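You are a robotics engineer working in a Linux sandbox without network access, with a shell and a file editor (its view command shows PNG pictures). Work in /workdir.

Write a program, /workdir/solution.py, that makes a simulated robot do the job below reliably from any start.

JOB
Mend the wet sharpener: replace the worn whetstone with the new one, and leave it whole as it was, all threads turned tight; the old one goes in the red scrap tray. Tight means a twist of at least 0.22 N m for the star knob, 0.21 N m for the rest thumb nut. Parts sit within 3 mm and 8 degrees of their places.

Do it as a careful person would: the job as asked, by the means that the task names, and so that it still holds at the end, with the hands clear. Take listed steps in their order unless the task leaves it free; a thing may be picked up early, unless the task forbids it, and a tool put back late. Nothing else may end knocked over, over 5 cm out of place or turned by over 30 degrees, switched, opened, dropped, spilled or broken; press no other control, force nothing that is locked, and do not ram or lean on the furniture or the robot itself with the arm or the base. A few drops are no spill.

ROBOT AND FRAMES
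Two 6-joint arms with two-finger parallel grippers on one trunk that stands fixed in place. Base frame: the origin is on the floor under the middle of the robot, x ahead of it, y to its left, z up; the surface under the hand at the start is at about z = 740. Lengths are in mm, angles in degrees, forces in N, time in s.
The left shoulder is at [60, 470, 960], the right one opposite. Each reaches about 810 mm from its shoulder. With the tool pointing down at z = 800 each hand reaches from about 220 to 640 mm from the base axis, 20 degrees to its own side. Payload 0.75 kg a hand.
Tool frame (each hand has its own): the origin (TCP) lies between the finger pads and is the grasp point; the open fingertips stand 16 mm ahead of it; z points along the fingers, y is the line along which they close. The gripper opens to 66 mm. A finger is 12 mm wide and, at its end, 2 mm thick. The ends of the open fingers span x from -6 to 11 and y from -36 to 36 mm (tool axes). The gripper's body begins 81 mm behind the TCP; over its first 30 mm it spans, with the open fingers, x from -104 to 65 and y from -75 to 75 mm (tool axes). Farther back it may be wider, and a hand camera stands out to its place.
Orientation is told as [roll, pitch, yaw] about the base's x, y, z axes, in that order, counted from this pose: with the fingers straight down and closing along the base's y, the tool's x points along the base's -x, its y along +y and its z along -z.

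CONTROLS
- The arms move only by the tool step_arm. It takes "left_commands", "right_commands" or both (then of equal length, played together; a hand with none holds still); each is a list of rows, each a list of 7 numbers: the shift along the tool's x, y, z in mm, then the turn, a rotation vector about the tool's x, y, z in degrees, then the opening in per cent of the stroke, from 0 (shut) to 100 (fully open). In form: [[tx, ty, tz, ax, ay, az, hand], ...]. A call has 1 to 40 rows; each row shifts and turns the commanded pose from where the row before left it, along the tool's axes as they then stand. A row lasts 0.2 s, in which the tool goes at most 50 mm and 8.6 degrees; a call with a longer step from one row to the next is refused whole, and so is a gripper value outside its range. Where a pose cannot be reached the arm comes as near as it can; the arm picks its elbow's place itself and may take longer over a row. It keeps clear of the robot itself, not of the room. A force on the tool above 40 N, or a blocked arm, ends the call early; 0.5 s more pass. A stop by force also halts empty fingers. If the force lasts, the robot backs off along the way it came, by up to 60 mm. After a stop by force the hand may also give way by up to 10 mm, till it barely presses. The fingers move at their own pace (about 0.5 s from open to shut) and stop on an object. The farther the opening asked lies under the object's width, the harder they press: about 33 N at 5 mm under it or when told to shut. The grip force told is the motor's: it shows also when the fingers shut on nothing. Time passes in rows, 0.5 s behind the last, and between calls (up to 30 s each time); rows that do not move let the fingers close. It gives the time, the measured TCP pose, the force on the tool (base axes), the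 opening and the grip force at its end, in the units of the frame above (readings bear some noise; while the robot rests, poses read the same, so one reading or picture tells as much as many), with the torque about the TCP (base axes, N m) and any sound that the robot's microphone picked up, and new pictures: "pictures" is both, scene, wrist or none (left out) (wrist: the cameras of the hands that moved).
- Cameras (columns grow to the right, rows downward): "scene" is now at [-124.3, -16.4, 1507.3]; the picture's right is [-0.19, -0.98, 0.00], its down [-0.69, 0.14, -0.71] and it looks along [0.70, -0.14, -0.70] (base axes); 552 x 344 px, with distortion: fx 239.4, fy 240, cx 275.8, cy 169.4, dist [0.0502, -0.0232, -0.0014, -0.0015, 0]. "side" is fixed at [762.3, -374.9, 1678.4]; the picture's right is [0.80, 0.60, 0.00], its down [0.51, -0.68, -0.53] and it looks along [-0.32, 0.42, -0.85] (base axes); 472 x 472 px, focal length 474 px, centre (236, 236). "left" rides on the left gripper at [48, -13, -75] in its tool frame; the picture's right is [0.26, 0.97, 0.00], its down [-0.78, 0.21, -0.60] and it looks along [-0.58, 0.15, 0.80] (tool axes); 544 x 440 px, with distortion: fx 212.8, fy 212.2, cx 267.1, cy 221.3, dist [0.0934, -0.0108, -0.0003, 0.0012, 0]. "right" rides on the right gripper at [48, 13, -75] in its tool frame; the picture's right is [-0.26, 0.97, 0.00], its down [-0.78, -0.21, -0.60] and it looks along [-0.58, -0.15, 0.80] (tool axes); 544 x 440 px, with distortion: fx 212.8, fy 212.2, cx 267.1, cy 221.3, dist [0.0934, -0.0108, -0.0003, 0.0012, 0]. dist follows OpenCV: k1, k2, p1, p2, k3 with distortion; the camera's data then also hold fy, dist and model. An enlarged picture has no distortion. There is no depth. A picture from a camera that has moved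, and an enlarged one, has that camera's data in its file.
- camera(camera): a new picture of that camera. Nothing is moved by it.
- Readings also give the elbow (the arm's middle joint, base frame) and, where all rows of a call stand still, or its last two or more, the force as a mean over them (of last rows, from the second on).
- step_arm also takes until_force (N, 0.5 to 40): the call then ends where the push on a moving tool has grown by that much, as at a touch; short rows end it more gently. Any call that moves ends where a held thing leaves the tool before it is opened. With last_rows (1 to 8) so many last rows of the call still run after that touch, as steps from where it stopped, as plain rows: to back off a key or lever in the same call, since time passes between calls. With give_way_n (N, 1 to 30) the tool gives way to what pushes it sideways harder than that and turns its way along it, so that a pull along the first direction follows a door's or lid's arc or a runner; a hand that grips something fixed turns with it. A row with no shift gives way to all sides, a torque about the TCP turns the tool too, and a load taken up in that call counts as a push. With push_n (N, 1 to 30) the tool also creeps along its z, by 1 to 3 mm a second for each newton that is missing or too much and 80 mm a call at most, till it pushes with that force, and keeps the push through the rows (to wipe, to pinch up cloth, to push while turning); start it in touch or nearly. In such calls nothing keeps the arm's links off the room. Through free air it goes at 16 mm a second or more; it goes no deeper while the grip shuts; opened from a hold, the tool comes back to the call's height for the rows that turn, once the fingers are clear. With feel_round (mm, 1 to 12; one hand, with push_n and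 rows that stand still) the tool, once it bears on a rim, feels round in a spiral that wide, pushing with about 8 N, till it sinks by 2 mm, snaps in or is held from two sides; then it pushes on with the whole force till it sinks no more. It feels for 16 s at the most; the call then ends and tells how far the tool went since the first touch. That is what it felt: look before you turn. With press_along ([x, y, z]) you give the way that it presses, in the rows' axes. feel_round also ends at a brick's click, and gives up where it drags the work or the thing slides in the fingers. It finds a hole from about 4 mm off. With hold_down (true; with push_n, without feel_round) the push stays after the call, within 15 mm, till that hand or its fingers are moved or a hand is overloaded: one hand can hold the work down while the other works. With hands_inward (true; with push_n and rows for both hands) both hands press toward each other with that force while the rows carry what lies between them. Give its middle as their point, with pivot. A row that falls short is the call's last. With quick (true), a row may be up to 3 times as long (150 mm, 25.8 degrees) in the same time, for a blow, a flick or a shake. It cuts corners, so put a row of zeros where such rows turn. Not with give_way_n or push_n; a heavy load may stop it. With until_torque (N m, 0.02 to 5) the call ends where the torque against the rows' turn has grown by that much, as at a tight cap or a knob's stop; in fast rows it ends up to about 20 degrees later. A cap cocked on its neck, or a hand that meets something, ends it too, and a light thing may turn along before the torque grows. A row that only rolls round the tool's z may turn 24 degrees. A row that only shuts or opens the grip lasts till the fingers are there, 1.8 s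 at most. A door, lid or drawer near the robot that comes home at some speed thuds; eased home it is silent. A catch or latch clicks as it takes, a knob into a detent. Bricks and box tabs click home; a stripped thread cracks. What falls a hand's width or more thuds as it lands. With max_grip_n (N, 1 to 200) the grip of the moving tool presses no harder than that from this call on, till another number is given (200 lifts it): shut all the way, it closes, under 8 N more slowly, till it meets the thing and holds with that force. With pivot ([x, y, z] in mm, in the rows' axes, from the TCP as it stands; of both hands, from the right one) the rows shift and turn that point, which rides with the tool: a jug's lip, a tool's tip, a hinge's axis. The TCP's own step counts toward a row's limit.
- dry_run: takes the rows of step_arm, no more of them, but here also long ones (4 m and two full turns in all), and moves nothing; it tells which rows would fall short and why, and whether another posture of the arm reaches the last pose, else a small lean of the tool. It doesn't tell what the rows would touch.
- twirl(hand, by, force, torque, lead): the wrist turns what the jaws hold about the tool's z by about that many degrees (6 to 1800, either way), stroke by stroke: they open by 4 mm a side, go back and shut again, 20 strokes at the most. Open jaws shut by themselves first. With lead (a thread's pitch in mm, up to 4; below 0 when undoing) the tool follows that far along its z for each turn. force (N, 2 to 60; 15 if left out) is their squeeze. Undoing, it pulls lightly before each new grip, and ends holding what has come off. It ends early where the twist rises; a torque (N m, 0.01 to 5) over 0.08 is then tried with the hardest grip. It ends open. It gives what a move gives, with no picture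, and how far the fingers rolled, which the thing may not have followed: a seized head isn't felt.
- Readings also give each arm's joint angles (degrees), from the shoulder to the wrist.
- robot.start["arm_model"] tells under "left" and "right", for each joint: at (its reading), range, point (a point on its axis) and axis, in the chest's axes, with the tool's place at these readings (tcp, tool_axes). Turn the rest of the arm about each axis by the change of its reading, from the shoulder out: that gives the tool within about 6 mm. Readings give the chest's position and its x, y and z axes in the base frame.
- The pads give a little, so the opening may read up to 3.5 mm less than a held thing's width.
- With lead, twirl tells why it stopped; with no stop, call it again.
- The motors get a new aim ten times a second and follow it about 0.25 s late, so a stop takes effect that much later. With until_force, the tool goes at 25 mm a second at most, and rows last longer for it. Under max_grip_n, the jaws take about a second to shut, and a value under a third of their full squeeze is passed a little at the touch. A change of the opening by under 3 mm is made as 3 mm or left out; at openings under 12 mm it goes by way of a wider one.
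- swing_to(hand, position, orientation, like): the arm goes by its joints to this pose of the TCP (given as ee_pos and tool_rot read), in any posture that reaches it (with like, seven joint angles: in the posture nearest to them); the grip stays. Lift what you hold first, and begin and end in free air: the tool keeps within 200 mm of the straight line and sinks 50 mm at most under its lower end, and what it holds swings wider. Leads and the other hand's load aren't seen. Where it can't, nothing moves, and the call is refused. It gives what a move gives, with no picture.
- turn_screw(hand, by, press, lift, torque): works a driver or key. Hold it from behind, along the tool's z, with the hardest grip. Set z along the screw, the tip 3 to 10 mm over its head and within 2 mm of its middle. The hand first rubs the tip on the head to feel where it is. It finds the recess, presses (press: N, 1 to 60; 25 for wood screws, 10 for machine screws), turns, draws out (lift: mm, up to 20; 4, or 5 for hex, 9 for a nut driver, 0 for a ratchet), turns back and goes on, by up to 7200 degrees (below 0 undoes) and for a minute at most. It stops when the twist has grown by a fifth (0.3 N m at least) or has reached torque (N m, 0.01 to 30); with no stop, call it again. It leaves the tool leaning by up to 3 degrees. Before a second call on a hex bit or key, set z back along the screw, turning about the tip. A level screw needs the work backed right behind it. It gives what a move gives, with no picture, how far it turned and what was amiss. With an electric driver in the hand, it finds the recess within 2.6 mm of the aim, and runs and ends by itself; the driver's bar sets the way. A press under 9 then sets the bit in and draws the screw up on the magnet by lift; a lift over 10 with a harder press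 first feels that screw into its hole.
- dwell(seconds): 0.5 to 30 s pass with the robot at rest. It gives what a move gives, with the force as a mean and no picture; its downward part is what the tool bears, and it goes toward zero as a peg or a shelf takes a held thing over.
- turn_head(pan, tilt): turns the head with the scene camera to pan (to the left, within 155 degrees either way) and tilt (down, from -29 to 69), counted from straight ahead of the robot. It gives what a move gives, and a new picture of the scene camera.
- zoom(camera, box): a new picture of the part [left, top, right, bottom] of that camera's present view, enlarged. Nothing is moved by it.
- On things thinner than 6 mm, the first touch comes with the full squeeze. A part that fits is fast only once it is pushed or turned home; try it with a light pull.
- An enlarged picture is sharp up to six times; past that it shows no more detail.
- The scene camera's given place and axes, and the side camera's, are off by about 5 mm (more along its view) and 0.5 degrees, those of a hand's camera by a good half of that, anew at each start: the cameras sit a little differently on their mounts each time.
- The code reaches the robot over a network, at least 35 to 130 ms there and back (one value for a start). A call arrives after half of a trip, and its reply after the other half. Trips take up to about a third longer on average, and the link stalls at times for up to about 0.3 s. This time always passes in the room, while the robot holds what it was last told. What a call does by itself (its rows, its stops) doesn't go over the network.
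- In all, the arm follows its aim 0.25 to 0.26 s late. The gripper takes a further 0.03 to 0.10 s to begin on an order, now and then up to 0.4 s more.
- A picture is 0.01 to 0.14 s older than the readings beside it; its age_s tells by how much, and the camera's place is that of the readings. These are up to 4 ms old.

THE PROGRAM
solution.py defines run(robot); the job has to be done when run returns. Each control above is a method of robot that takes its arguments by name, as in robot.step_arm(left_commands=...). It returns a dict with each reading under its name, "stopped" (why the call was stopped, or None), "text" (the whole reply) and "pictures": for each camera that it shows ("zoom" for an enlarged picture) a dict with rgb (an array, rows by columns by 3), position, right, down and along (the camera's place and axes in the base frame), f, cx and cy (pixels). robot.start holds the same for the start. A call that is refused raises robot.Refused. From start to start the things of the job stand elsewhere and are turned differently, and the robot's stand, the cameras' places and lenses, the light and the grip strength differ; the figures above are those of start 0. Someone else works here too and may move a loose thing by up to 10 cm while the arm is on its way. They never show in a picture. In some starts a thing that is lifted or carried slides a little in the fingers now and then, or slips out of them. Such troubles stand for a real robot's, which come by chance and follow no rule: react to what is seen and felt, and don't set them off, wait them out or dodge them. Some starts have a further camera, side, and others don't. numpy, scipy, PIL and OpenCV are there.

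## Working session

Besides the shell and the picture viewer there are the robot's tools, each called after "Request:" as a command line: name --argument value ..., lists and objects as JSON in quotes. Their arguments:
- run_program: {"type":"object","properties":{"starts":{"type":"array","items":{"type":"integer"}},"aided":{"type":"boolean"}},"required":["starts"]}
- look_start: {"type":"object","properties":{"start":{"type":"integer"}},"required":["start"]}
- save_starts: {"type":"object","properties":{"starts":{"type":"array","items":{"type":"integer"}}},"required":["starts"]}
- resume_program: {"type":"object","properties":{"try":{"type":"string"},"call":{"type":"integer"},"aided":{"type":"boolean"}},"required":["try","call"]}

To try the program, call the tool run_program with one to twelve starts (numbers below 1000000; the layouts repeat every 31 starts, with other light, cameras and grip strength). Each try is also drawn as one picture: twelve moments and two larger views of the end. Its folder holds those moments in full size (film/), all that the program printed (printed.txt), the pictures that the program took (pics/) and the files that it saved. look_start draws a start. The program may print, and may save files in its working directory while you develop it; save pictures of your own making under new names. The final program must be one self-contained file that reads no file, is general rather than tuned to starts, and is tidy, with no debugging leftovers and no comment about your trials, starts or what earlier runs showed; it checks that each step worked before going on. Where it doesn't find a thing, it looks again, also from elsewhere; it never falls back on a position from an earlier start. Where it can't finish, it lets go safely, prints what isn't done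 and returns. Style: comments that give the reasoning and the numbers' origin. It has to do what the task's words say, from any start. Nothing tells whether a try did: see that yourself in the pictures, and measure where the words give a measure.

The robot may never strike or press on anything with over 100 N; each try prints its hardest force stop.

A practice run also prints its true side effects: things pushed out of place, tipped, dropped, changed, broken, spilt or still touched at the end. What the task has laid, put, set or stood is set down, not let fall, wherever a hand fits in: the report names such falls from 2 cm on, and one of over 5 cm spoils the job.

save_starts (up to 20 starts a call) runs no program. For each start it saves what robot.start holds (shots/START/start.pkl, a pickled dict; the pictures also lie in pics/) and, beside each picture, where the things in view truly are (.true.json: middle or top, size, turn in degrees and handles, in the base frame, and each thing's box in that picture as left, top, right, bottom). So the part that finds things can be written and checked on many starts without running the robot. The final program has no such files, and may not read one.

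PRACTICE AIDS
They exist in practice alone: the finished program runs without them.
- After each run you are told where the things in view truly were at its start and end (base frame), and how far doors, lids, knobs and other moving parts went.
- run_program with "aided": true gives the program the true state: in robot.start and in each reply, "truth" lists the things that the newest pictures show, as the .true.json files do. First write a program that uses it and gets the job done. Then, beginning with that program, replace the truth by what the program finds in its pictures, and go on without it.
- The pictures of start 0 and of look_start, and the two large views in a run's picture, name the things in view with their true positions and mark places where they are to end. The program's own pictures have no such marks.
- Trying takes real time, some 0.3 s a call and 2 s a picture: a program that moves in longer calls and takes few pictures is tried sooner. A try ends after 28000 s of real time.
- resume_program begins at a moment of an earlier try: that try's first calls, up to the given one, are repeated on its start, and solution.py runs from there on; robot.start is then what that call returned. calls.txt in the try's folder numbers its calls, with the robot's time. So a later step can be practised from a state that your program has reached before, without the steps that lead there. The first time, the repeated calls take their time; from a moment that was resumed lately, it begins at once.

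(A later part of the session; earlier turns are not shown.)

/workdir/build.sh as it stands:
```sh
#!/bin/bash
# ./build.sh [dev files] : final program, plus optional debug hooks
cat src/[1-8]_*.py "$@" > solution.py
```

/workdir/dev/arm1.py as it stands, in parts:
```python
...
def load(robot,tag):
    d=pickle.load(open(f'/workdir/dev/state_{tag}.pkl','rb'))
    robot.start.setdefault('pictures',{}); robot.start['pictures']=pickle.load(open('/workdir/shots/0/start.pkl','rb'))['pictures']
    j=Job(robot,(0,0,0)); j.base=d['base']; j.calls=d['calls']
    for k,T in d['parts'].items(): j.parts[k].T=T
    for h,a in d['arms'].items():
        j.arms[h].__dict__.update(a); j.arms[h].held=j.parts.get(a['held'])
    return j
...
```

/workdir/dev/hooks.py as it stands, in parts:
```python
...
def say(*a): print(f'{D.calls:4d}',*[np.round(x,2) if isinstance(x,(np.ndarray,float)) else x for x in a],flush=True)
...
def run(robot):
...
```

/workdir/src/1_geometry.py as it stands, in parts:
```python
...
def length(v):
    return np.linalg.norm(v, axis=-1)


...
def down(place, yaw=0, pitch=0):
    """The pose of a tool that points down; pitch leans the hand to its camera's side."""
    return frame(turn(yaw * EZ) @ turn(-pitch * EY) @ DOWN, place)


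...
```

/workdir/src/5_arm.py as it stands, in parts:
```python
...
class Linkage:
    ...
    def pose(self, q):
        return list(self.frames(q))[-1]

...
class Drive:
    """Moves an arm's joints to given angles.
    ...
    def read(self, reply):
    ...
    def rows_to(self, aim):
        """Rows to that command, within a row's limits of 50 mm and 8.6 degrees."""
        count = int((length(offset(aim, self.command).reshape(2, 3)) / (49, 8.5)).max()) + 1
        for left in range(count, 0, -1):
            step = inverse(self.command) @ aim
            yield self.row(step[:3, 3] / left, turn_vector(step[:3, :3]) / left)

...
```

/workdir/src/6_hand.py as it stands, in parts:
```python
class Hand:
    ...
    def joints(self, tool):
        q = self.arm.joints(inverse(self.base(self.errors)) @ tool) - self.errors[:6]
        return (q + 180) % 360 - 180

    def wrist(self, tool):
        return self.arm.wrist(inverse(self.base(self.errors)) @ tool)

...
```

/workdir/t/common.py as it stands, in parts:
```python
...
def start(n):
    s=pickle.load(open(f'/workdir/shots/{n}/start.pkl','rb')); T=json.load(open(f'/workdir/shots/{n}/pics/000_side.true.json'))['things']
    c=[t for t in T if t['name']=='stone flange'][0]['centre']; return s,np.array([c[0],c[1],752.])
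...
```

Request:
run_program --starts '[0,5]' --aided true

```text
start 0: the program ran to its end; ended at 90 s after 30 calls; force stops 0; side effects: none; picture: runs/023_start0/film.png
truly, at the start (base frame, mm): new whetstone middle [500.0, 325.0, 774.0], turned -90.0 degrees; stone flange middle [415.0, 50.0, 864.0], turned -90.0 degrees; tool rest middle [368.0, 50.0, 874.0], turned -90.0 degrees; drip feeder middle [507.0, 50.0, 891.0], turned -90.0 degrees; star knob middle [415.0, 50.0, 881.0], turned -90.0 degrees; rest thumb nut middle [368.0, 145.0, 881.0], turned -90.0 degrees; rest thumb nut middle [368.0, -45.0, 881.0], turned -90.0 degrees; worn whetstone middle [415.0, 50.0, 847.0], turned -90.0 degrees; red scrap tray top [485.0, -225.0, 756.0], turned 90.0 degrees; wet sharpener middle [440.0, 50.0, 820.0], turned -90.0 degrees; sharpener board middle [445.0, 50.0, 752.0], turned -90.0 degrees; red scrap tray middle [485.0, -225.0, 763.0], turned -90.0 degrees
truly, at the end (base frame, mm): new whetstone middle [500.0, 325.0, 774.0], turned -90.0 degrees; stone flange middle [415.0, 50.0, 864.0], turned -90.0 degrees; tool rest middle [368.0, 50.0, 874.0], turned -90.0 degrees; drip feeder middle [507.0, 50.0, 891.0], turned -90.0 degrees; star knob middle [415.0, 50.0, 881.0], turned -90.0 degrees; rest thumb nut middle [368.0, 145.0, 881.0], turned -90.0 degrees; rest thumb nut middle [368.0, -45.0, 881.0], turned -90.0 degrees; worn whetstone middle [415.0, 50.0, 847.0], turned -90.0 degrees; red scrap tray top [485.0, -225.0, 756.0], turned 90.0 degrees; wet sharpener middle [440.0, 50.0, 820.0], turned -90.0 degrees; sharpener board middle [445.0, 50.0, 752.0], turned -90.0 degrees; sharpener leaflet middle [751.0,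 140.0, 873.0], turned -100.0 degrees; red scrap tray middle [485.0, -225.0, 763.0], turned -90.0 degrees
1 miss [-1.32  0.26 -0.41 -0.3  -0.07  0.4 ] bias [ 0.22 -0.23  0.16  0.02  0.2   0.13] play [ 0.03  0.    0.01 -0.03  0.05  0.03]
  14   travel [ -80. -100.  235.] tilt 0 yaw 35 miss [-1.13  1.71 -0.23 -0.01 -0.51  0.28] bias [-0.1  -0.17  0.12  0.06  0.02 -0.09] play [ 0.03 -0.02  0.01 -0.04 -0.06 -0.02]
  15   fingers 0.99 97 [ 1.23  1.77 -5.12  0.    0.04 -0.02]
  15   look r 0.84 507 innov [-0.96  8.29 -5.19 -0.82 -1.13 -1.75] at [ -79. -118.  229.]
  16   travel [-90. -20. 220.] tilt 0 yaw -25 miss [ 0.53  0.91  1.18  0.32  0.01 -0.28] bias [-0.08 -0.16  0.23  0.08  0.09 -0.22] play [ 0.03 -0.02 -0.   -0.03 -0.07 -0.  ]
  17   look r 0.83 558 innov [ 0.07  0.78  0.28 -0.07 -0.41 -0.09] at [-92. -21. 213.]
  18   travel [ -10. -140.  215.] tilt 0 yaw 90 miss [-0.24 -1.68  0.8   0.14 -0.08  0.29] bias [-0.04  0.21 -0.4   0.14  0.33  0.08] play [ 0.05  0.01  0.01 -0.05 -0.03  0.04]
  19   look r 0.82 680 innov [-1.24 -1.07  0.33 -0.09 -0.26 -0.01] at [  -9. -140.  202.]
  19 ===== 5 take off the drip feeder t 63.3 wall 60
  20   travel [-153. -589.  289.] tilt 2 yaw 0 miss [ 0.83 -0.23  1.93  0.05 -0.22 -0.11] bias [ 0.    0.16 -0.14  0.07  0.32  0.07] play [ 0.05  0.01  0.03 -0.07 -0.01  0.04]
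  21   travel [108.   0. 241.] tilt 24 yaw 180 miss [-4.   -0.77 -3.74  0.24  0.94 -0.04] bias [ 0.11 -0.23 -0.07 -0.25 -0.12  0.06] play [ 0.05  0.01 -0.02 -0.06  0.02  0.02]
  22   look l 0.84 764 innov [-1.38  2.46 -1.32  0.29 -0.04  0.21] at [119.  -1. 235.]
  22   seen drip feeder 0.97 76 [113.98   0.05 102.12] err [ 0.   0.  -0.7] yaw 0.1/0.0 tilt 0.1/0
  23   settle 1 tol 1.5 [ -4.75   1.41 -10.36] -> [-0.73 -0.3  -1.02  0.22  0.04  0.23]
  28   slide False 68:(-0.9,-1.4,0.6) 57:(-0.0,-1.5,1.0) 46:(0.4,-1.3,0.6) 36:(0.7,-2.4,1.4) 25:(1.2,-1.9,4.8) rot [-0.47 -0.53 -0.17] F [1.4, -1.2, 0.5]
Trying to take off the drip feeder: the fingers came down on something.
Giving up: 111.96969696969698 is not a number from 0 to 100. Not done: take off the drip feeder; take off the left thumb nut; take off the right thumb nut; take off the tool rest; take off the star knob; take off the stone flange; put the worn stone in the scrap tray; fit the new stone; fit the stone flange; fit the star knob; tighten the star knob; fit the tool rest; fit the right thumb nut; tighten the right thumb nut; fit the left thumb nut; tighten the left thumb nut; fit the drip feeder.
The hand is not clear of the work: 111.96969696969698 is not a number from 0 to 100.
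  28 END t 89.3 wall 92

start 5: the program ran to its end; ended at 77 s after 26 calls; force stops 0; side effects: none; picture: runs/023_start5/film.png
truly, at the start (base frame, mm): new whetstone middle [550.0, 125.0, 774.0], turned -90.0 degrees; stone flange middle [465.0, -150.0, 864.0], turned -90.0 degrees; tool rest middle [418.0, -150.0, 874.0], turned -90.0 degrees; drip feeder middle [557.0, -150.0, 891.0], turned -90.0 degrees; star knob middle [465.0, -150.0, 881.0], turned -90.0 degrees; rest thumb nut middle [418.0, -55.0, 881.0], turned -90.0 degrees; rest thumb nut middle [418.0, -245.0, 881.0], turned -90.0 degrees; worn whetstone middle [465.0, -150.0, 847.0], turned -90.0 degrees; red scrap tray top [535.0, -425.0, 756.0], turned 90.0 degrees; wet sharpener middle [490.0, -150.0, 820.0], turned -90.0 degrees; sharpener board middle [495.0, -150.0, 752.0], turned -90.0 degrees
truly, at the end (base frame, mm): new whetstone middle [550.0, 125.0, 774.0], turned -90.0 degrees; stone flange middle [465.0, -150.0, 864.0], turned -90.0 degrees; tool rest middle [418.0, -150.0, 874.0], turned -90.0 degrees; drip feeder middle [557.0, -150.0, 891.0], turned -90.0 degrees; star knob middle [465.0, -150.0, 881.0], turned -90.0 degrees; rest thumb nut middle [418.0, -55.0, 881.0], turned -90.0 degrees; rest thumb nut middle [418.0, -245.0, 881.0], turned -90.0 degrees; worn whetstone middle [465.0, -150.0, 847.0], turned -90.0 degrees; red scrap tray top [535.0, -425.0, 756.0], turned 90.0 degrees; wet sharpener middle [490.0, -150.0, 820.0], turned -90.0 degrees; sharpener board middle [495.0, -150.0, 752.0], turned -90.0 degrees; sharpener leaflet middle [797.0, -129.0, 873.0], turned -93.0 degrees; red scrap tray middle [535.0, -425.0, 763.0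], turned -90.0 degrees; green boot sock middle [525.0, 508.0, 743.0], its own corners (two of the hem, then the upper outer ends) [[353.0, 553.0, 746.0], [526.0, 422.0, 741.0], [713.0, 516.0, 742.0], [674.0, 586.0, 745.0]], the middle of its top edge [512.0, 520.0, 742.0], 100% lying open; green boot sock middle [525.0, 636.0, 743.0], its own corners (two of the hem, then the upper outer ends) [[353.0, 681.0, 746.0], [526.0, 550.0, 741.0], [713.0, 644.0, 742.0], [674.0, 714.0, 745.0]], the middle of its top edge [512.0, 648.0, 742.0], 100% lying open
0. 215.] tilt 0 yaw -90 miss [ 0.37 -0.43 -2.47  0.09 -0.09 -0.32] bias [-0.02 -0.61  0.89  0.01 -0.73  0.2 ] play [ 0.03 -0.03 -0.07  0.   -0.04  0.04]
  12   look l 0.78 579 innov [-1.01 -0.49  2.1   0.19  0.26 -0.05] at [-10. 143. 203.]
  12 ===== 4 calibrate the right hand t 42.0 wall 44
  13   travel [-209.  686.  287.] tilt 1 yaw 0 miss [ 0.67  0.11  0.09  0.46 -0.59  0.23] bias [-0.1  -0.23  0.69  0.06 -0.35 -0.01] play [ 0.05 -0.03 -0.08 -0.04 -0.06  0.08]
  14   travel [ -80. -100.  235.] tilt 0 yaw 35 miss [-1.79  2.47  1.91  0.1  -0.31 -0.12] bias [-0.21  0.    0.04  0.    0.02 -0.5 ] play [ 0.02 -0.04  0.    0.    0.    0.02]
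  15   fingers 0.98 101 [ 1.52 -2.37 -0.62  0.17  0.07  0.09]
  15   look r 0.83 521 innov [-1.54  5.09 -0.18 -0.8  -0.48 -1.28] at [ -77. -114.  222.]
  16   travel [-90. -20. 220.] tilt 0 yaw -25 miss [ 3.64 -0.02 -0.21 -0.04 -0.1  -0.07] bias [-0.11 -0.28  0.39  0.03 -0.02 -0.27] play [ 0.02 -0.05 -0.01 -0.01 -0.    0.03]
  17   look r 0.84 583 innov [ 0.12  0.74  0.75 -0.1   0.11 -0.22] at [-96. -20. 210.]
  18   travel [ -10. -140.  215.] tilt 0 yaw 90 miss [-3.03 -1.61 -2.03 -0.05  0.3   0.04] bias [-0.06 -0.15 -0.34  0.05  0.07 -0.08] play [ 0.03 -0.08 -0.03 -0.01  0.01  0.05]
  19   look r 0.81 673 innov [-1.67 -1.07 -0.34  0.18 -0.21  0.01] at [  -6. -139.  206.]
  19 ===== 5 take off the drip feeder t 64.6 wall 65
  20   travel [109.   0. 242.] tilt 16 yaw 180 miss [-1.49  0.56 -0.79  0.28 -0.11  0.08] bias [-0.05  0.56 -1.51  0.02  0.87 -0.22] play [ 0.03 -0.07  0.   -0.05 -0.02  0.04]
  21   look r 0.75 664 innov [-0.01 -0.9   0.67  0.17 -0.29 -0.02] at [115.  -0. 236.]
  21   seen drip feeder 1.0 82 [113.79  -0.47 103.45] err [ 0.  -0.3  0.8] yaw 0.5/0.0 tilt 0.6/0
  24   settle 3 tol 1.5 [-1.26 -0.38 -9.88] -> [ 1.93  0.31 14.05  0.61 -0.87 -0.57]
Trying to take off the drip feeder: something holds the hand back.
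Giving up: 112.27272727272725 is not a number from 0 to 100. Not done: take off the drip feeder; take off the left thumb nut; take off the right thumb nut; take off the tool rest; take off the star knob; take off the stone flange; put the worn stone in the scrap tray; fit the new stone; fit the stone flange; fit the star knob; tighten the star knob; fit the tool rest; fit the right thumb nut; tighten the right thumb nut; fit the left thumb nut; tighten the left thumb nut; fit the drip feeder.
The hand is not clear of the work: 112.27272727272725 is not a number from 0 to 100.
  24 END t 76.2 wall 81
```

```bash
cd /workdir && cut -c1-260 runs/023_start0/printed.txt | head -28; cat > t/moves.py <<'E'
exec(open('/workdir/t/common.py').read())
M=pickle.load(open(f'/workdir/runs/{sys.argv[1]}/moves.pkl','rb')); a,b=map(int,sys.argv[2:4])
for c,side,q0,goal,q,free,w,lp,bias,play,cmd,n in M:
    if a<=c<=b: print(c,side[0],'F' if free else '-',n,'q',q.round(1),'step',goal-q0,'miss',q-goal,'cmd-q',cmd-q,'bias',bias)
E
python3 t/moves.py 023_start0 19 30; python3 t/moves.py 023_start5 19 30
```

```text
   0 ===== 0 find the sharpener t 0 wall 0
   4 ===== 1 find the scrap tray t 14.6 wall 15
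   5   seen scrap tray 0.63 43 [ 66.32 289.55   0.38] no truth
   5 ===== 2 find the new stone t 14.6 wall 21
   6   seen new stone 1.0 162 [ 84.32 275.15  12.86] err [-0.7  0.1  0.9] yaw -0.0/0.0 tilt 0.2/0
   6 ===== 3 calibrate the left hand t 14.6 wall 25
   7   travel [-80. 100. 235.] tilt 0 yaw -35 miss [-1.78 -2.86 -0.32 -0.03 -0.38 -0.39] bias [-0.2  -0.2   0.2   0.05  0.07 -0.11] play [ 0.03 -0.02  0.02  0.02  0.01 -0.01]
   8   fingers 0.98 102 [-2.95 -1.28 -0.46 -0.21 -0.15 -0.02]
   8   look l 0.86 548 innov [ 1.89  8.61 -1.24 -2.35  0.36 -0.87] at [-79.  94. 227.]
   9   travel [-90.  20. 220.] tilt 0 yaw 25 miss [ 1.95 -0.   -0.21  0.03 -0.07  0.31] bias [-0.13 -0.3   0.24  0.07  0.08 -0.14] play [ 0.03 -0.02  0.01 -0.    0.01  0.  ]
  10   look l 0.88 603 innov [ 0.92 -0.02  0.85  0.65  0.37  0.04] at [-94.  19. 208.]
  11   travel [-10. 140. 215.] tilt 0 yaw -90 miss [ 0.64 -0.33  1.   -0.26 -0.36 -0.33] bias [-0.12 -0.23  0.28  0.11  0.23  0.1 ] play [ 0.03  0.01  0.02 -0.01  0.05  0.04]
  12   look l 0.88 768 innov [-1.62  0.08 -0.18  0.23 -0.17 -0.01] at [ -9. 141. 203.]
  12 ===== 4 calibrate the right hand t 40.2 wall 40
  13   travel [-159.  496.  290.] tilt 3 yaw 1 miss [-1.32  0.26 -0.41 -0.3  -0.07  0.4 ] bias [ 0.22 -0.23  0.16  0.02  0.2   0.13] play [ 0.03  0.    0.01 -0.03  0.05  0.03]
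  14   travel [ -80. -100.  235.] tilt 0 yaw 35 miss [-1.13  1.71 -0.23 -0.01 -0.51  0.28] bias [-0.1  -0.17  0.12  0.06  0.02 -0.09] play [ 0.03 -0.02  0.01 -0.04 -0.06 -0.02]
  15   fingers 0.99 97 [ 1.23  1.77 -5.12  0.    0.04 -0.02]
  15   look r 0.84 507 innov [-0.96  8.29 -5.19 -0.82 -1.13 -1.75] at [ -79. -118.  229.]
  16   travel [-90. -20. 220.] tilt 0 yaw -25 miss [ 0.53  0.91  1.18  0.32  0.01 -0.28] bias [-0.08 -0.16  0.23  0.08  0.09 -0.22] play [ 0.03 -0.02 -0.   -0.03 -0.07 -0.  ]
  17   look r 0.83 558 innov [ 0.07  0.78  0.28 -0.07 -0.41 -0.09] at [-92. -21. 213.]
  18   travel [ -10. -140.  215.] tilt 0 yaw 90 miss [-0.24 -1.68  0.8   0.14 -0.08  0.29] bias [-0.04  0.21 -0.4   0.14  0.33  0.08] play [ 0.05  0.01  0.01 -0.05 -0.03  0.04]
  19   look r 0.82 680 innov [-1.24 -1.07  0.33 -0.09 -0.26 -0.01] at [  -9. -140.  202.]
  19 ===== 5 take off the drip feeder t 63.3 wall 60
  20   travel [-153. -589.  289.] tilt 2 yaw 0 miss [ 0.83 -0.23  1.93  0.05 -0.22 -0.11] bias [ 0.    0.16 -0.14  0.07  0.32  0.07] play [ 0.05  0.01  0.03 -0.07 -0.01  0.04]
  21   travel [108.   0. 241.] tilt 24 yaw 180 miss [-4.   -0.77 -3.74  0.24  0.94 -0.04] bias [ 0.11 -0.23 -0.07 -0.25 -0.12  0.06] play [ 0.05  0.01 -0.02 -0.06  0.02  0.02]
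  22   look l 0.84 764 innov [-1.38  2.46 -1.32  0.29 -0.04  0.21] at [119.  -1. 235.]
  22   seen drip feeder 0.97 76 [113.98   0.05 102.12] err [ 0.   0.  -0.7] yaw 0.1/0.0 tilt 0.1/0
  23   settle 1 tol 1.5 [ -4.75   1.41 -10.36] -> [-0.73 -0.3  -1.02  0.22  0.04  0.23]
19 r - 1 q [ 48.5  32.6  60.7   0.2  84.8 -41.5] step [0. 0. 0. 0. 0. 0.] miss [-0.   -0.03  0.29 -0.08 -0.01  0.  ] cmd-q [ 0.05 -1.59 -0.04 -0.06 -0.35 -0.08] bias [-0.04  0.21 -0.4   0.14  0.33  0.08]
20 r F 20 q [-19.2 -27.9 120.8  -0.1  87.3 -19.3] step [-67.84 -60.5   59.76  -0.23   2.67  22.19] miss [ 0.11 -0.01  0.39 -0.12 -0.18  0.  ] cmd-q [-0.35 -1.13  0.37 -0.09 -0.16  0.26] bias [ 0.    0.16 -0.14  0.07  0.32  0.07]
21 l F 24 q [  46.5   48.3   30.   -15.1   81.9 -134.9] step [  65.45   76.02  -89.81  -14.32   -5.14 -115.59] miss [-0.17 -0.01 -0.4  -0.47 -0.46 -0.1 ] cmd-q [ 0.27 -0.57 -0.45  0.02 -0.08 -0.34] bias [ 0.11 -0.23 -0.07 -0.25 -0.12  0.06]
22 l - 1 q [  46.5   48.3   30.3  -15.1   81.9 -135. ] step [0. 0. 0. 0. 0. 0.] miss [ 0.01 -0.03  0.27 -0.03 -0.01 -0.15] cmd-q [-0.11 -1.42 -0.38  0.02 -0.11  0.09] bias [ 0.11 -0.23 -0.07 -0.25 -0.12  0.06]
23 l F 4 q [  46.5   49.3   29.6  -14.5   83.6 -135.3] step [ 0.15  1.24 -0.97  0.36  2.06  0.03] miss [-0.14 -0.25  0.28  0.22 -0.32 -0.26] cmd-q [ 0.39 -0.42 -0.57 -0.15  0.26  0.48] bias [ 0.01 -0.27 -0.12 -0.13 -0.17 -0.05]
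24 l - 7 q [  46.5   50.8   28.8  -14.8   84.4 -135. ] step [ 0.14  1.21 -0.29 -0.21  0.37  0.24] miss [-0.14  0.31 -0.53 -0.02  0.46  0.07] cmd-q [ 0.43 -0.85  0.08 -0.19 -0.31  0.28] bias [ 0.01 -0.27 -0.12 -0.13 -0.17 -0.05]
25 l - 6 q [  46.5   50.3   31.8  -14.8   82.4 -134.5] step [ 0.14 -0.25  2.36 -0.04 -1.78  0.35] miss [-0.09 -0.26  0.65  0.   -0.21  0.1 ] cmd-q [ 0.41 -2.   -0.29 -0.21  0.01  0.25] bias [ 0.01 -0.27 -0.12 -0.13 -0.17 -0.05]
26 l - 6 q [  46.5   50.2   33.9  -14.8   80.8 -134. ] step [ 0.09 -0.35  2.56 -0.14 -2.26  0.7 ] miss [-0.08  0.25 -0.46  0.14  0.67 -0.2 ] cmd-q [ 0.4  -2.49  0.83 -0.34 -0.86  0.56] bias [ 0.01 -0.27 -0.12 -0.13 -0.17 -0.05]
27 l - 6 q [  46.5   49.2   38.   -15.2   77.8 -133.1] step [ 0.08 -0.59  3.15 -0.29 -2.89  0.93] miss [-0.08 -0.41  0.97 -0.08 -0.2   0.  ] cmd-q [ 0.4  -1.82 -0.61 -0.11  0.    0.37] bias [ 0.01 -0.27 -0.12 -0.13 -0.17 -0.05]
28 l - 6 q [  46.6   49.5   39.9  -15.2   76.  -132.3] step [ 0.08  0.26  1.33 -0.09 -1.85  0.69] miss [-0.05  0.11  0.56  0.04  0.06  0.12] cmd-q [ 0.35 -0.66 -0.2  -0.25 -0.26  0.25] bias [ 0.01 -0.27 -0.12 -0.13 -0.17 -0.05]
19 r - 1 q [ 24.2  16.6  85.2   1.4  77.5 -66.5] step [0. 0. 0. 0. 0. 0.] miss [-0.    0.01 -0.01 -0.   -0.01 -0.  ] cmd-q [ 0.06 -1.04  0.21 -0.02 -0.08  0.09] bias [-0.06 -0.15 -0.34  0.05  0.07 -0.08]
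20 r F 17 q [  34.4   48.8   27.    -7.6   89.9 -147.3] step [ 10.3   30.96 -55.63  -8.86  10.87 -80.49] miss [-0.07  1.25 -2.56 -0.17  1.53 -0.27] cmd-q [ 0.39 -1.41  0.81 -0.2  -0.91 -0.05] bias [-0.05  0.56 -1.51  0.02  0.87 -0.22]
21 r - 1 q [  34.4   49.    25.9   -7.6   90.7 -147.3] step [0. 0. 0. 0. 0. 0.] miss [ 0.    0.16 -1.12 -0.    0.81 -0.02] cmd-q [ 0.05 -2.36  2.46 -0.15 -1.86  0.24] bias [-0.05  0.56 -1.51  0.02  0.87 -0.22]
22 r F 3 q [  34.4   47.8   32.7   -7.4   86.6 -147.5] step [-0.06 -1.14  4.    0.28 -2.36 -0.26] miss [ 0.08 -0.09  2.82 -0.03 -1.69  0.07] cmd-q [-0.34 -1.36 -0.97 -0.    0.51 -0.15] bias [-0.01  0.53  1.19  0.   -0.73 -0.19]
23 r F 4 q [  34.4   48.3   26.4   -7.4   90.4 -147.7] step [-0.08  0.09 -2.82  0.03  1.69 -0.07] miss [ 0.05  0.45 -3.46 -0.08  2.09 -0.2 ] cmd-q [-0.35 -1.92  1.85 -0.1  -1.51  0.09] bias [ 0.    0.84 -2.35  0.01  1.34 -0.25]
24 r F 4 q [  34.4   47.5   33.2   -7.2   86.4 -147.8] step [-0.05 -0.45  3.46  0.08 -2.09  0.2 ] miss [ 0.04 -0.4   3.3   0.1  -1.91 -0.24] cmd-q [-0.39 -1.3  -0.6  -0.14  0.3   0.16] bias [ 0.04  0.61  0.78  0.04 -0.46 -0.3 ]
```

```bash
cd /workdir && cat > dev/x1.py <<'E'
def EXPERIMENT(robot):
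    d=Drive(robot,'left'); out=[]; d.command=down(np.array(robot.start['left_ee_pos'])+[-.7,.7,8.7]); c=d.arm.joints(d.command)
    def go(goal,n,tag):
        nonlocal c
        goal=np.array(goal,float); rows=[]
        for t in np.arange(1,n+1)/n: rows+=d.rows_to(d.arm.pose(c+(goal-c)*t))
        d.run(rows); c=goal; out.append((tag,c,d.q,d.reply['time_s'])); say(tag,c,d.q-c,float(length(d.arm.wrist(d.arm.pose(c)))),d.reply['time_s'])
    Q=lambda a,b,e=0:(35,a,b,0,180-a-b+e,0)
    go(Q(35,50),16,'far')
    for b in list(range(46,17,-4))+list(range(22,51,4)): go(Q(35+(50-b)/2,b),3,'null')
    go(Q(45,30),4,'far')
    for k in range(2):
        for b in (32,34,32,30,28,26,28,30): go(Q(45,b),2,'q2')
    for k in range(2):
        for a in (46.5,48,46.5,45,43.5,42,43.5,45): go(Q(a,30),2,'q1')
    for k in range(2):
        for b in (34,30,26,30): go((35,45,b,0,105,0),1,'q2 only')
    for k in range(2):
        for b in (110,105,100,105): go((35,45,30,0,b,0),2,'q4 only')
    _pk.dump(out,open('x.pkl','wb'))
E
./build.sh dev/hooks.py dev/x1.py
```

```text
(no output)
```

Request:
run_program --starts '[5]' --aided true

```text
start 5: the program ran to its end; ended at 71 s after 66 calls; force stops 0; side effects: none; picture: runs/024_start5/film.png
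truly, at the start (base frame, mm): new whetstone middle [550.0, 125.0, 774.0], turned -90.0 degrees; stone flange middle [465.0, -150.0, 864.0], turned -90.0 degrees; tool rest middle [418.0, -150.0, 874.0], turned -90.0 degrees; drip feeder middle [557.0, -150.0, 891.0], turned -90.0 degrees; star knob middle [465.0, -150.0, 881.0], turned -90.0 degrees; rest thumb nut middle [418.0, -55.0, 881.0], turned -90.0 degrees; rest thumb nut middle [418.0, -245.0, 881.0], turned -90.0 degrees; worn whetstone middle [465.0, -150.0, 847.0], turned -90.0 degrees; red scrap tray top [535.0, -425.0, 756.0], turned 90.0 degrees; wet sharpener middle [490.0, -150.0, 820.0], turned -90.0 degrees; sharpener board middle [495.0, -150.0, 752.0], turned -90.0 degrees
truly, at the end (base frame, mm): new whetstone middle [550.0, 125.0, 774.0], turned -90.0 degrees; stone flange middle [465.0, -150.0, 864.0], turned -90.0 degrees; tool rest middle [418.0, -150.0, 874.0], turned -90.0 degrees; drip feeder middle [557.0, -150.0, 891.0], turned -90.0 degrees; star knob middle [465.0, -150.0, 881.0], turned -90.0 degrees; rest thumb nut middle [418.0, -55.0, 881.0], turned -90.0 degrees; rest thumb nut middle [418.0, -245.0, 881.0], turned -90.0 degrees; worn whetstone middle [465.0, -150.0, 847.0], turned -90.0 degrees; red scrap tray top [535.0, -425.0, 756.0], turned 90.0 degrees; wet sharpener middle [490.0, -150.0, 820.0], turned -90.0 degrees; sharpener board middle [495.0, -150.0, 752.0], turned -90.0 degrees; yellow polishing cloth middle [761.0, 397.0, 757.0], its own corners [[796.0, 372.0, 740.0], [836.0, 440.0, 742.0], [655.0, 458.0, 741.0], [759.0, 279.0, 741.0]], 32% lying open; green boot sock middle [525.0, 508.0, 743.0], its own corners (two of the hem, then the upper outer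 ends) [[353.0, 553.0, 746.0], [526.0, 422.0, 741.0], [713.0, 516.0, 742.0], [674.0, 586.0, 745.0]], the middle of its top edge [512.0, 520.0, 742.0], 100% lying open; sharpener leaflet middle [797.0, -129.0, 873.0], turned -93.0 degrees
  2.77 -0.17] 597.74 46.6
  41 q1 [ 35.   43.5  30.    0.  106.5   0. ] [ 0.01  3.32 -4.9   0.1   2.79 -0.18] 597.74 47.5
  42 q1 [ 35.  45.  30.   0. 105.   0.] [ 0.03  2.78 -4.46  0.11  2.44 -0.17] 597.74 48.5
  43 q1 [ 35.   46.5  30.    0.  103.5   0. ] [ 0.    2.42 -4.    0.1   2.38 -0.19] 597.74 49.5
  44 q1 [ 35.  48.  30.   0. 102.   0.] [ 0.01  2.62 -3.4   0.11  2.38 -0.13] 597.74 50.5
  45 q1 [ 35.   46.5  30.    0.  103.5   0. ] [ 0.01  4.13 -4.33  0.1   2.53 -0.18] 597.74 51.5
  46 q1 [ 35.  45.  30.   0. 105.   0.] [ 0.04  3.8  -3.23  0.11  1.75 -0.17] 597.74 52.5
  47 q1 [ 35.   43.5  30.    0.  106.5   0. ] [ 0.01  3.91 -3.22  0.1   1.78 -0.18] 597.74 53.5
  48 q1 [ 35.  42.  30.   0. 108.   0.] [ 0.03  3.78 -2.84  0.1   1.96 -0.17] 597.74 54.5
  49 q1 [ 35.   43.5  30.    0.  106.5   0. ] [ 0.01  2.45 -3.2   0.1   2.36 -0.18] 597.74 55.4
  50 q1 [ 35.  45.  30.   0. 105.   0.] [ 0.02  2.22 -3.4   0.11  2.09 -0.17] 597.74 56.4
  51 q2 only [ 35.  45.  34.   0. 105.   0.] [ 0.02  2.6  -4.29  0.    2.21 -0.14] 593.93 57.3
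  52 q2 only [ 35.  45.  30.   0. 105.   0.] [ 0.    2.7  -3.3  -0.    2.3  -0.15] 597.74 58.1
  53 q2 only [ 35.  45.  26.   0. 105.   0.] [-0.    2.77 -4.02  0.11  2.69 -0.18] 600.83 59.0
  54 q2 only [ 35.  45.  30.   0. 105.   0.] [ 0.03  2.97 -1.92  0.11  1.08 -0.17] 597.74 59.7
  55 q2 only [ 35.  45.  34.   0. 105.   0.] [ 0.01  2.84 -2.19 -0.1   1.11 -0.16] 593.93 60.5
  56 q2 only [ 35.  45.  30.   0. 105.   0.] [ 0.02  2.74 -2.87  0.1   2.   -0.38] 597.74 61.3
  57 q2 only [ 35.  45.  26.   0. 105.   0.] [ 0.    2.72 -2.42  0.11  1.86 -0.38] 600.83 62.1
  58 q2 only [ 35.  45.  30.   0. 105.   0.] [-0.01  2.67 -2.23  0.09  1.37 -0.39] 597.74 63.0
  59 q4 only [ 35.  45.  30.   0. 110.   0.] [-0.03  2.63 -3.8   0.07  2.38 -0.4 ] 597.74 64.0
  60 q4 only [ 35.  45.  30.   0. 105.   0.] [-0.03  2.63 -2.82  0.09  2.06 -0.4 ] 597.74 65.0
  61 q4 only [ 35.  45.  30.   0. 100.   0.] [-0.02  2.65 -2.42  0.01  1.94 -0.41] 597.74 65.9
  62 q4 only [ 35.  45.  30.   0. 105.   0.] [-0.02  2.65 -2.09  0.09  1.16 -0.4 ] 597.74 66.9
  63 q4 only [ 35.  45.  30.   0. 110.   0.] [-0.05  2.63 -2.81  0.12  1.37 -0.4 ] 597.74 67.9
  64 q4 only [ 35.  45.  30.   0. 105.   0.] [-0.01  2.61 -2.81  0.09  1.89 -0.39] 597.74 68.9
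  65 q4 only [ 35.  45.  30.   0. 100.   0.] [-0.02  2.62 -3.13  0.11  1.96 -0.4 ] 597.74 69.9
  66 q4 only [ 35.  45.  30.   0. 105.   0.] [-0.05  2.6  -2.44  0.09  1.44 -0.41] 597.74 71.1
  66 END t 71.1 wall 76
```

```bash
cd /workdir && cat runs/024_start5/printed.txt
```

```text
   1 far [35. 35. 50.  0. 95.  0.] [ 0.13  1.51 -1.9   0.02  1.39  0.17] 571.51 3.8
   2 null [35. 37. 46.  0. 97.  0.] [ 0.12  1.43 -1.29  0.01  1.28 -0.04] 578.18 5.0
   3 null [35. 39. 42.  0. 99.  0.] [ 0.12  1.39 -1.13  0.01  1.16 -0.04] 584.14 6.2
   4 null [ 35.  41.  38.   0. 101.   0.] [ 0.08  1.39 -0.88  0.1   0.92 -0.05] 589.39 7.3
   5 null [ 35.  43.  34.   0. 103.   0.] [ 0.05  1.81 -1.92  0.09  1.55 -0.06] 593.93 8.5
   6 null [ 35.  45.  30.   0. 105.   0.] [ 0.07  1.96 -2.22  0.1   1.69 -0.05] 597.74 9.7
   7 null [ 35.  47.  26.   0. 107.   0.] [ 0.08  3.1  -4.53  0.1   2.85 -0.05] 600.83 10.9
   8 null [ 35.  49.  22.   0. 109.   0.] [ 0.05  4.62 -7.6   0.09  4.28 -0.06] 603.18 12.1
   9 null [ 35.  51.  18.   0. 111.   0.] [ 0.05  2.73 -3.81  0.09  2.46 -0.06] 604.8 13.3
  10 null [ 35.  49.  22.   0. 109.   0.] [ 0.05  4.99 -8.32  0.09  4.68 -0.06] 603.18 14.4
  11 null [ 35.  47.  26.   0. 107.   0.] [ 0.08  5.05 -5.83  0.1   3.28 -0.04] 600.83 15.6
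  12 null [ 35.  45.  30.   0. 105.   0.] [ 0.06  4.3  -4.34  0.1   2.44 -0.05] 597.74 16.8
  13 null [ 35.  43.  34.   0. 103.   0.] [ 0.04  3.59 -3.01  0.09  1.87 -0.07] 593.93 18.0
  14 null [ 35.  41.  38.   0. 101.   0.] [ 0.04  3.1  -2.09  0.09  1.37 -0.07] 589.39 19.2
  15 null [35. 39. 42.  0. 99.  0.] [ 0.05  3.23 -2.22  0.09  1.34 -0.07] 584.14 20.4
  16 null [35. 37. 46.  0. 97.  0.] [ 0.07  3.28 -2.41  0.1   1.47 -0.06] 578.18 21.6
  17 null [35. 35. 50.  0. 95.  0.] [ 0.04  3.18 -2.43  0.11  1.57 -0.08] 571.51 22.8
  18 far [ 35.  45.  30.   0. 105.   0.] [ 0.02  1.61 -1.45  0.11  1.23 -0.07] 597.74 24.1
  19 q2 [ 35.  45.  32.   0. 103.   0.] [ 0.03  2.7  -4.04  0.11  2.55 -0.07] 595.93 25.1
  20 q2 [ 35.  45.  34.   0. 101.   0.] [ 0.05  2.74 -3.02  0.11  1.86 -0.06] 593.93 26.1
  21 q2 [ 35.  45.  32.   0. 103.   0.] [ 0.03  2.7  -2.31  0.11  1.69 -0.07] 595.93 27.1
  22 q2 [ 35.  45.  30.   0. 105.   0.] [ 0.01  2.7  -3.09  0.1   2.09 -0.08] 597.74 28.3
  23 q2 [ 35.  45.  28.   0. 107.   0.] [ 0.03  2.71 -3.78  0.11  2.41 -0.07] 599.38 29.3
  24 q2 [ 35.  45.  26.   0. 109.   0.] [ 0.02  3.   -3.89  0.1   2.41 -0.07] 600.83 30.3
  25 q2 [ 35.  45.  28.   0. 107.   0.] [ 0.03  3.47 -5.23  0.11  3.28 -0.07] 599.38 31.3
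  26 q2 [ 35.  45.  30.   0. 105.   0.] [ 0.03  3.61 -3.26  0.11  2.02 -0.07] 597.74 32.3
  27 q2 [ 35.  45.  32.   0. 103.   0.] [ 0.04  3.61 -4.43  0.11  2.56 -0.06] 595.93 33.3
  28 q2 [ 35.  45.  34.   0. 101.   0.] [ 0.04  3.48 -2.73  0.11  1.77 -0.07] 593.93 34.2
  29 q2 [ 35.  45.  32.   0. 103.   0.] [ 0.03  3.38 -2.52  0.11  1.87 -0.07] 595.93 35.2
  30 q2 [ 35.  45.  30.   0. 105.   0.] [ 0.02  3.38 -4.63  0.1   2.79 -0.08] 597.74 36.2
  31 q2 [ 35.  45.  28.   0. 107.   0.] [ 0.01  3.78 -5.63  0.1   3.27 -0.08] 599.38 37.2
  32 q2 [ 35.  45.  26.   0. 109.   0.] [ 0.02  3.99 -6.03  0.11  3.45 -0.12] 600.83 38.2
  33 q2 [ 35.  45.  28.   0. 107.   0.] [ 0.03  3.99 -5.51  0.11  3.07 -0.12] 599.38 39.2
  34 q2 [ 35.  45.  30.   0. 105.   0.] [ 0.04  4.03 -5.12  0.11  2.83 -0.07] 597.74 40.3
  35 q1 [ 35.   46.5  30.    0.  103.5   0. ] [ 0.03  2.73 -4.71  0.11  2.77 -0.07] 597.74 41.2
  36 q1 [ 35.  48.  30.   0. 102.   0.] [ 0.03  3.07 -4.69  0.11  3.08 -0.07] 597.74 42.2
  37 q1 [ 35.   46.5  30.    0.  103.5   0. ] [ 0.02  3.22 -2.13  0.11  1.54 -0.12] 597.74 43.5
  38 q1 [ 35.  45.  30.   0. 105.   0.] [ 0.02  3.38 -2.35  0.1   1.38 -0.18] 597.74 44.5
  39 q1 [ 35.   43.5  30.    0.  106.5   0. ] [ 0.03  4.18 -3.91  0.1   2.31 -0.17] 597.74 45.6
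  40 q1 [ 35.  42.  30.   0. 108.   0.] [ 0.02  4.85 -4.69  0.1   2.77 -0.17] 597.74 46.6
  41 q1 [ 35.   43.5  30.    0.  106.5   0. ] [ 0.01  3.32 -4.9   0.1   2.79 -0.18] 597.74 47.5
  42 q1 [ 35.  45.  30.   0. 105.   0.] [ 0.03  2.78 -4.46  0.11  2.44 -0.17] 597.74 48.5
  43 q1 [ 35.   46.5  30.    0.  103.5   0. ] [ 0.    2.42 -4.    0.1   2.38 -0.19] 597.74 49.5
  44 q1 [ 35.  48.  30.   0. 102.   0.] [ 0.01  2.62 -3.4   0.11  2.38 -0.13] 597.74 50.5
  45 q1 [ 35.   46.5  30.    0.  103.5   0. ] [ 0.01  4.13 -4.33  0.1   2.53 -0.18] 597.74 51.5
  46 q1 [ 35.  45.  30.   0. 105.   0.] [ 0.04  3.8  -3.23  0.11  1.75 -0.17] 597.74 52.5
  47 q1 [ 35.   43.5  30.    0.  106.5   0. ] [ 0.01  3.91 -3.22  0.1   1.78 -0.18] 597.74 53.5
  48 q1 [ 35.  42.  30.   0. 108.   0.] [ 0.03  3.78 -2.84  0.1   1.96 -0.17] 597.74 54.5
  49 q1 [ 35.   43.5  30.    0.  106.5   0. ] [ 0.01  2.45 -3.2   0.1   2.36 -0.18] 597.74 55.4
  50 q1 [ 35.  45.  30.   0. 105.   0.] [ 0.02  2.22 -3.4   0.11  2.09 -0.17] 597.74 56.4
  51 q2 only [ 35.  45.  34.   0. 105.   0.] [ 0.02  2.6  -4.29  0.    2.21 -0.14] 593.93 57.3
  52 q2 only [ 35.  45.  30.   0. 105.   0.] [ 0.    2.7  -3.3  -0.    2.3  -0.15] 597.74 58.1
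  53 q2 only [ 35.  45.  26.   0. 105.   0.] [-0.    2.77 -4.02  0.11  2.69 -0.18] 600.83 59.0
  54 q2 only [ 35.  45.  30.   0. 105.   0.] [ 0.03  2.97 -1.92  0.11  1.08 -0.17] 597.74 59.7
  55 q2 only [ 35.  45.  34.   0. 105.   0.] [ 0.01  2.84 -2.19 -0.1   1.11 -0.16] 593.93 60.5
  56 q2 only [ 35.  45.  30.   0. 105.   0.] [ 0.02  2.74 -2.87  0.1   2.   -0.38] 597.74 61.3
  57 q2 only [ 35.  45.  26.   0. 105.   0.] [ 0.    2.72 -2.42  0.11  1.86 -0.38] 600.83 62.1
  58 q2 only [ 35.  45.  30.   0. 105.   0.] [-0.01  2.67 -2.23  0.09  1.37 -0.39] 597.74 63.0
  59 q4 only [ 35.  45.  30.   0. 110.   0.] [-0.03  2.63 -3.8   0.07  2.38 -0.4 ] 597.74 64.0
  60 q4 only [ 35.  45.  30.   0. 105.   0.] [-0.03  2.63 -2.82  0.09  2.06 -0.4 ] 597.74 65.0
  61 q4 only [ 35.  45.  30.   0. 100.   0.] [-0.02  2.65 -2.42  0.01  1.94 -0.41] 597.74 65.9
  62 q4 only [ 35.  45.  30.   0. 105.   0.] [-0.02  2.65 -2.09  0.09  1.16 -0.4 ] 597.74 66.9
  63 q4 only [ 35.  45.  30.   0. 110.   0.] [-0.05  2.63 -2.81  0.12  1.37 -0.4 ] 597.74 67.9
  64 q4 only [ 35.  45.  30.   0. 105.   0.] [-0.01  2.61 -2.81  0.09  1.89 -0.39] 597.74 68.9
  65 q4 only [ 35.  45.  30.   0. 100.   0.] [-0.02  2.62 -3.13  0.11  1.96 -0.4 ] 597.74 69.9
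  66 q4 only [ 35.  45.  30.   0. 105.   0.] [-0.05  2.6  -2.44  0.09  1.44 -0.41] 597.74 71.1
  66 END t 71.1 wall 76
```

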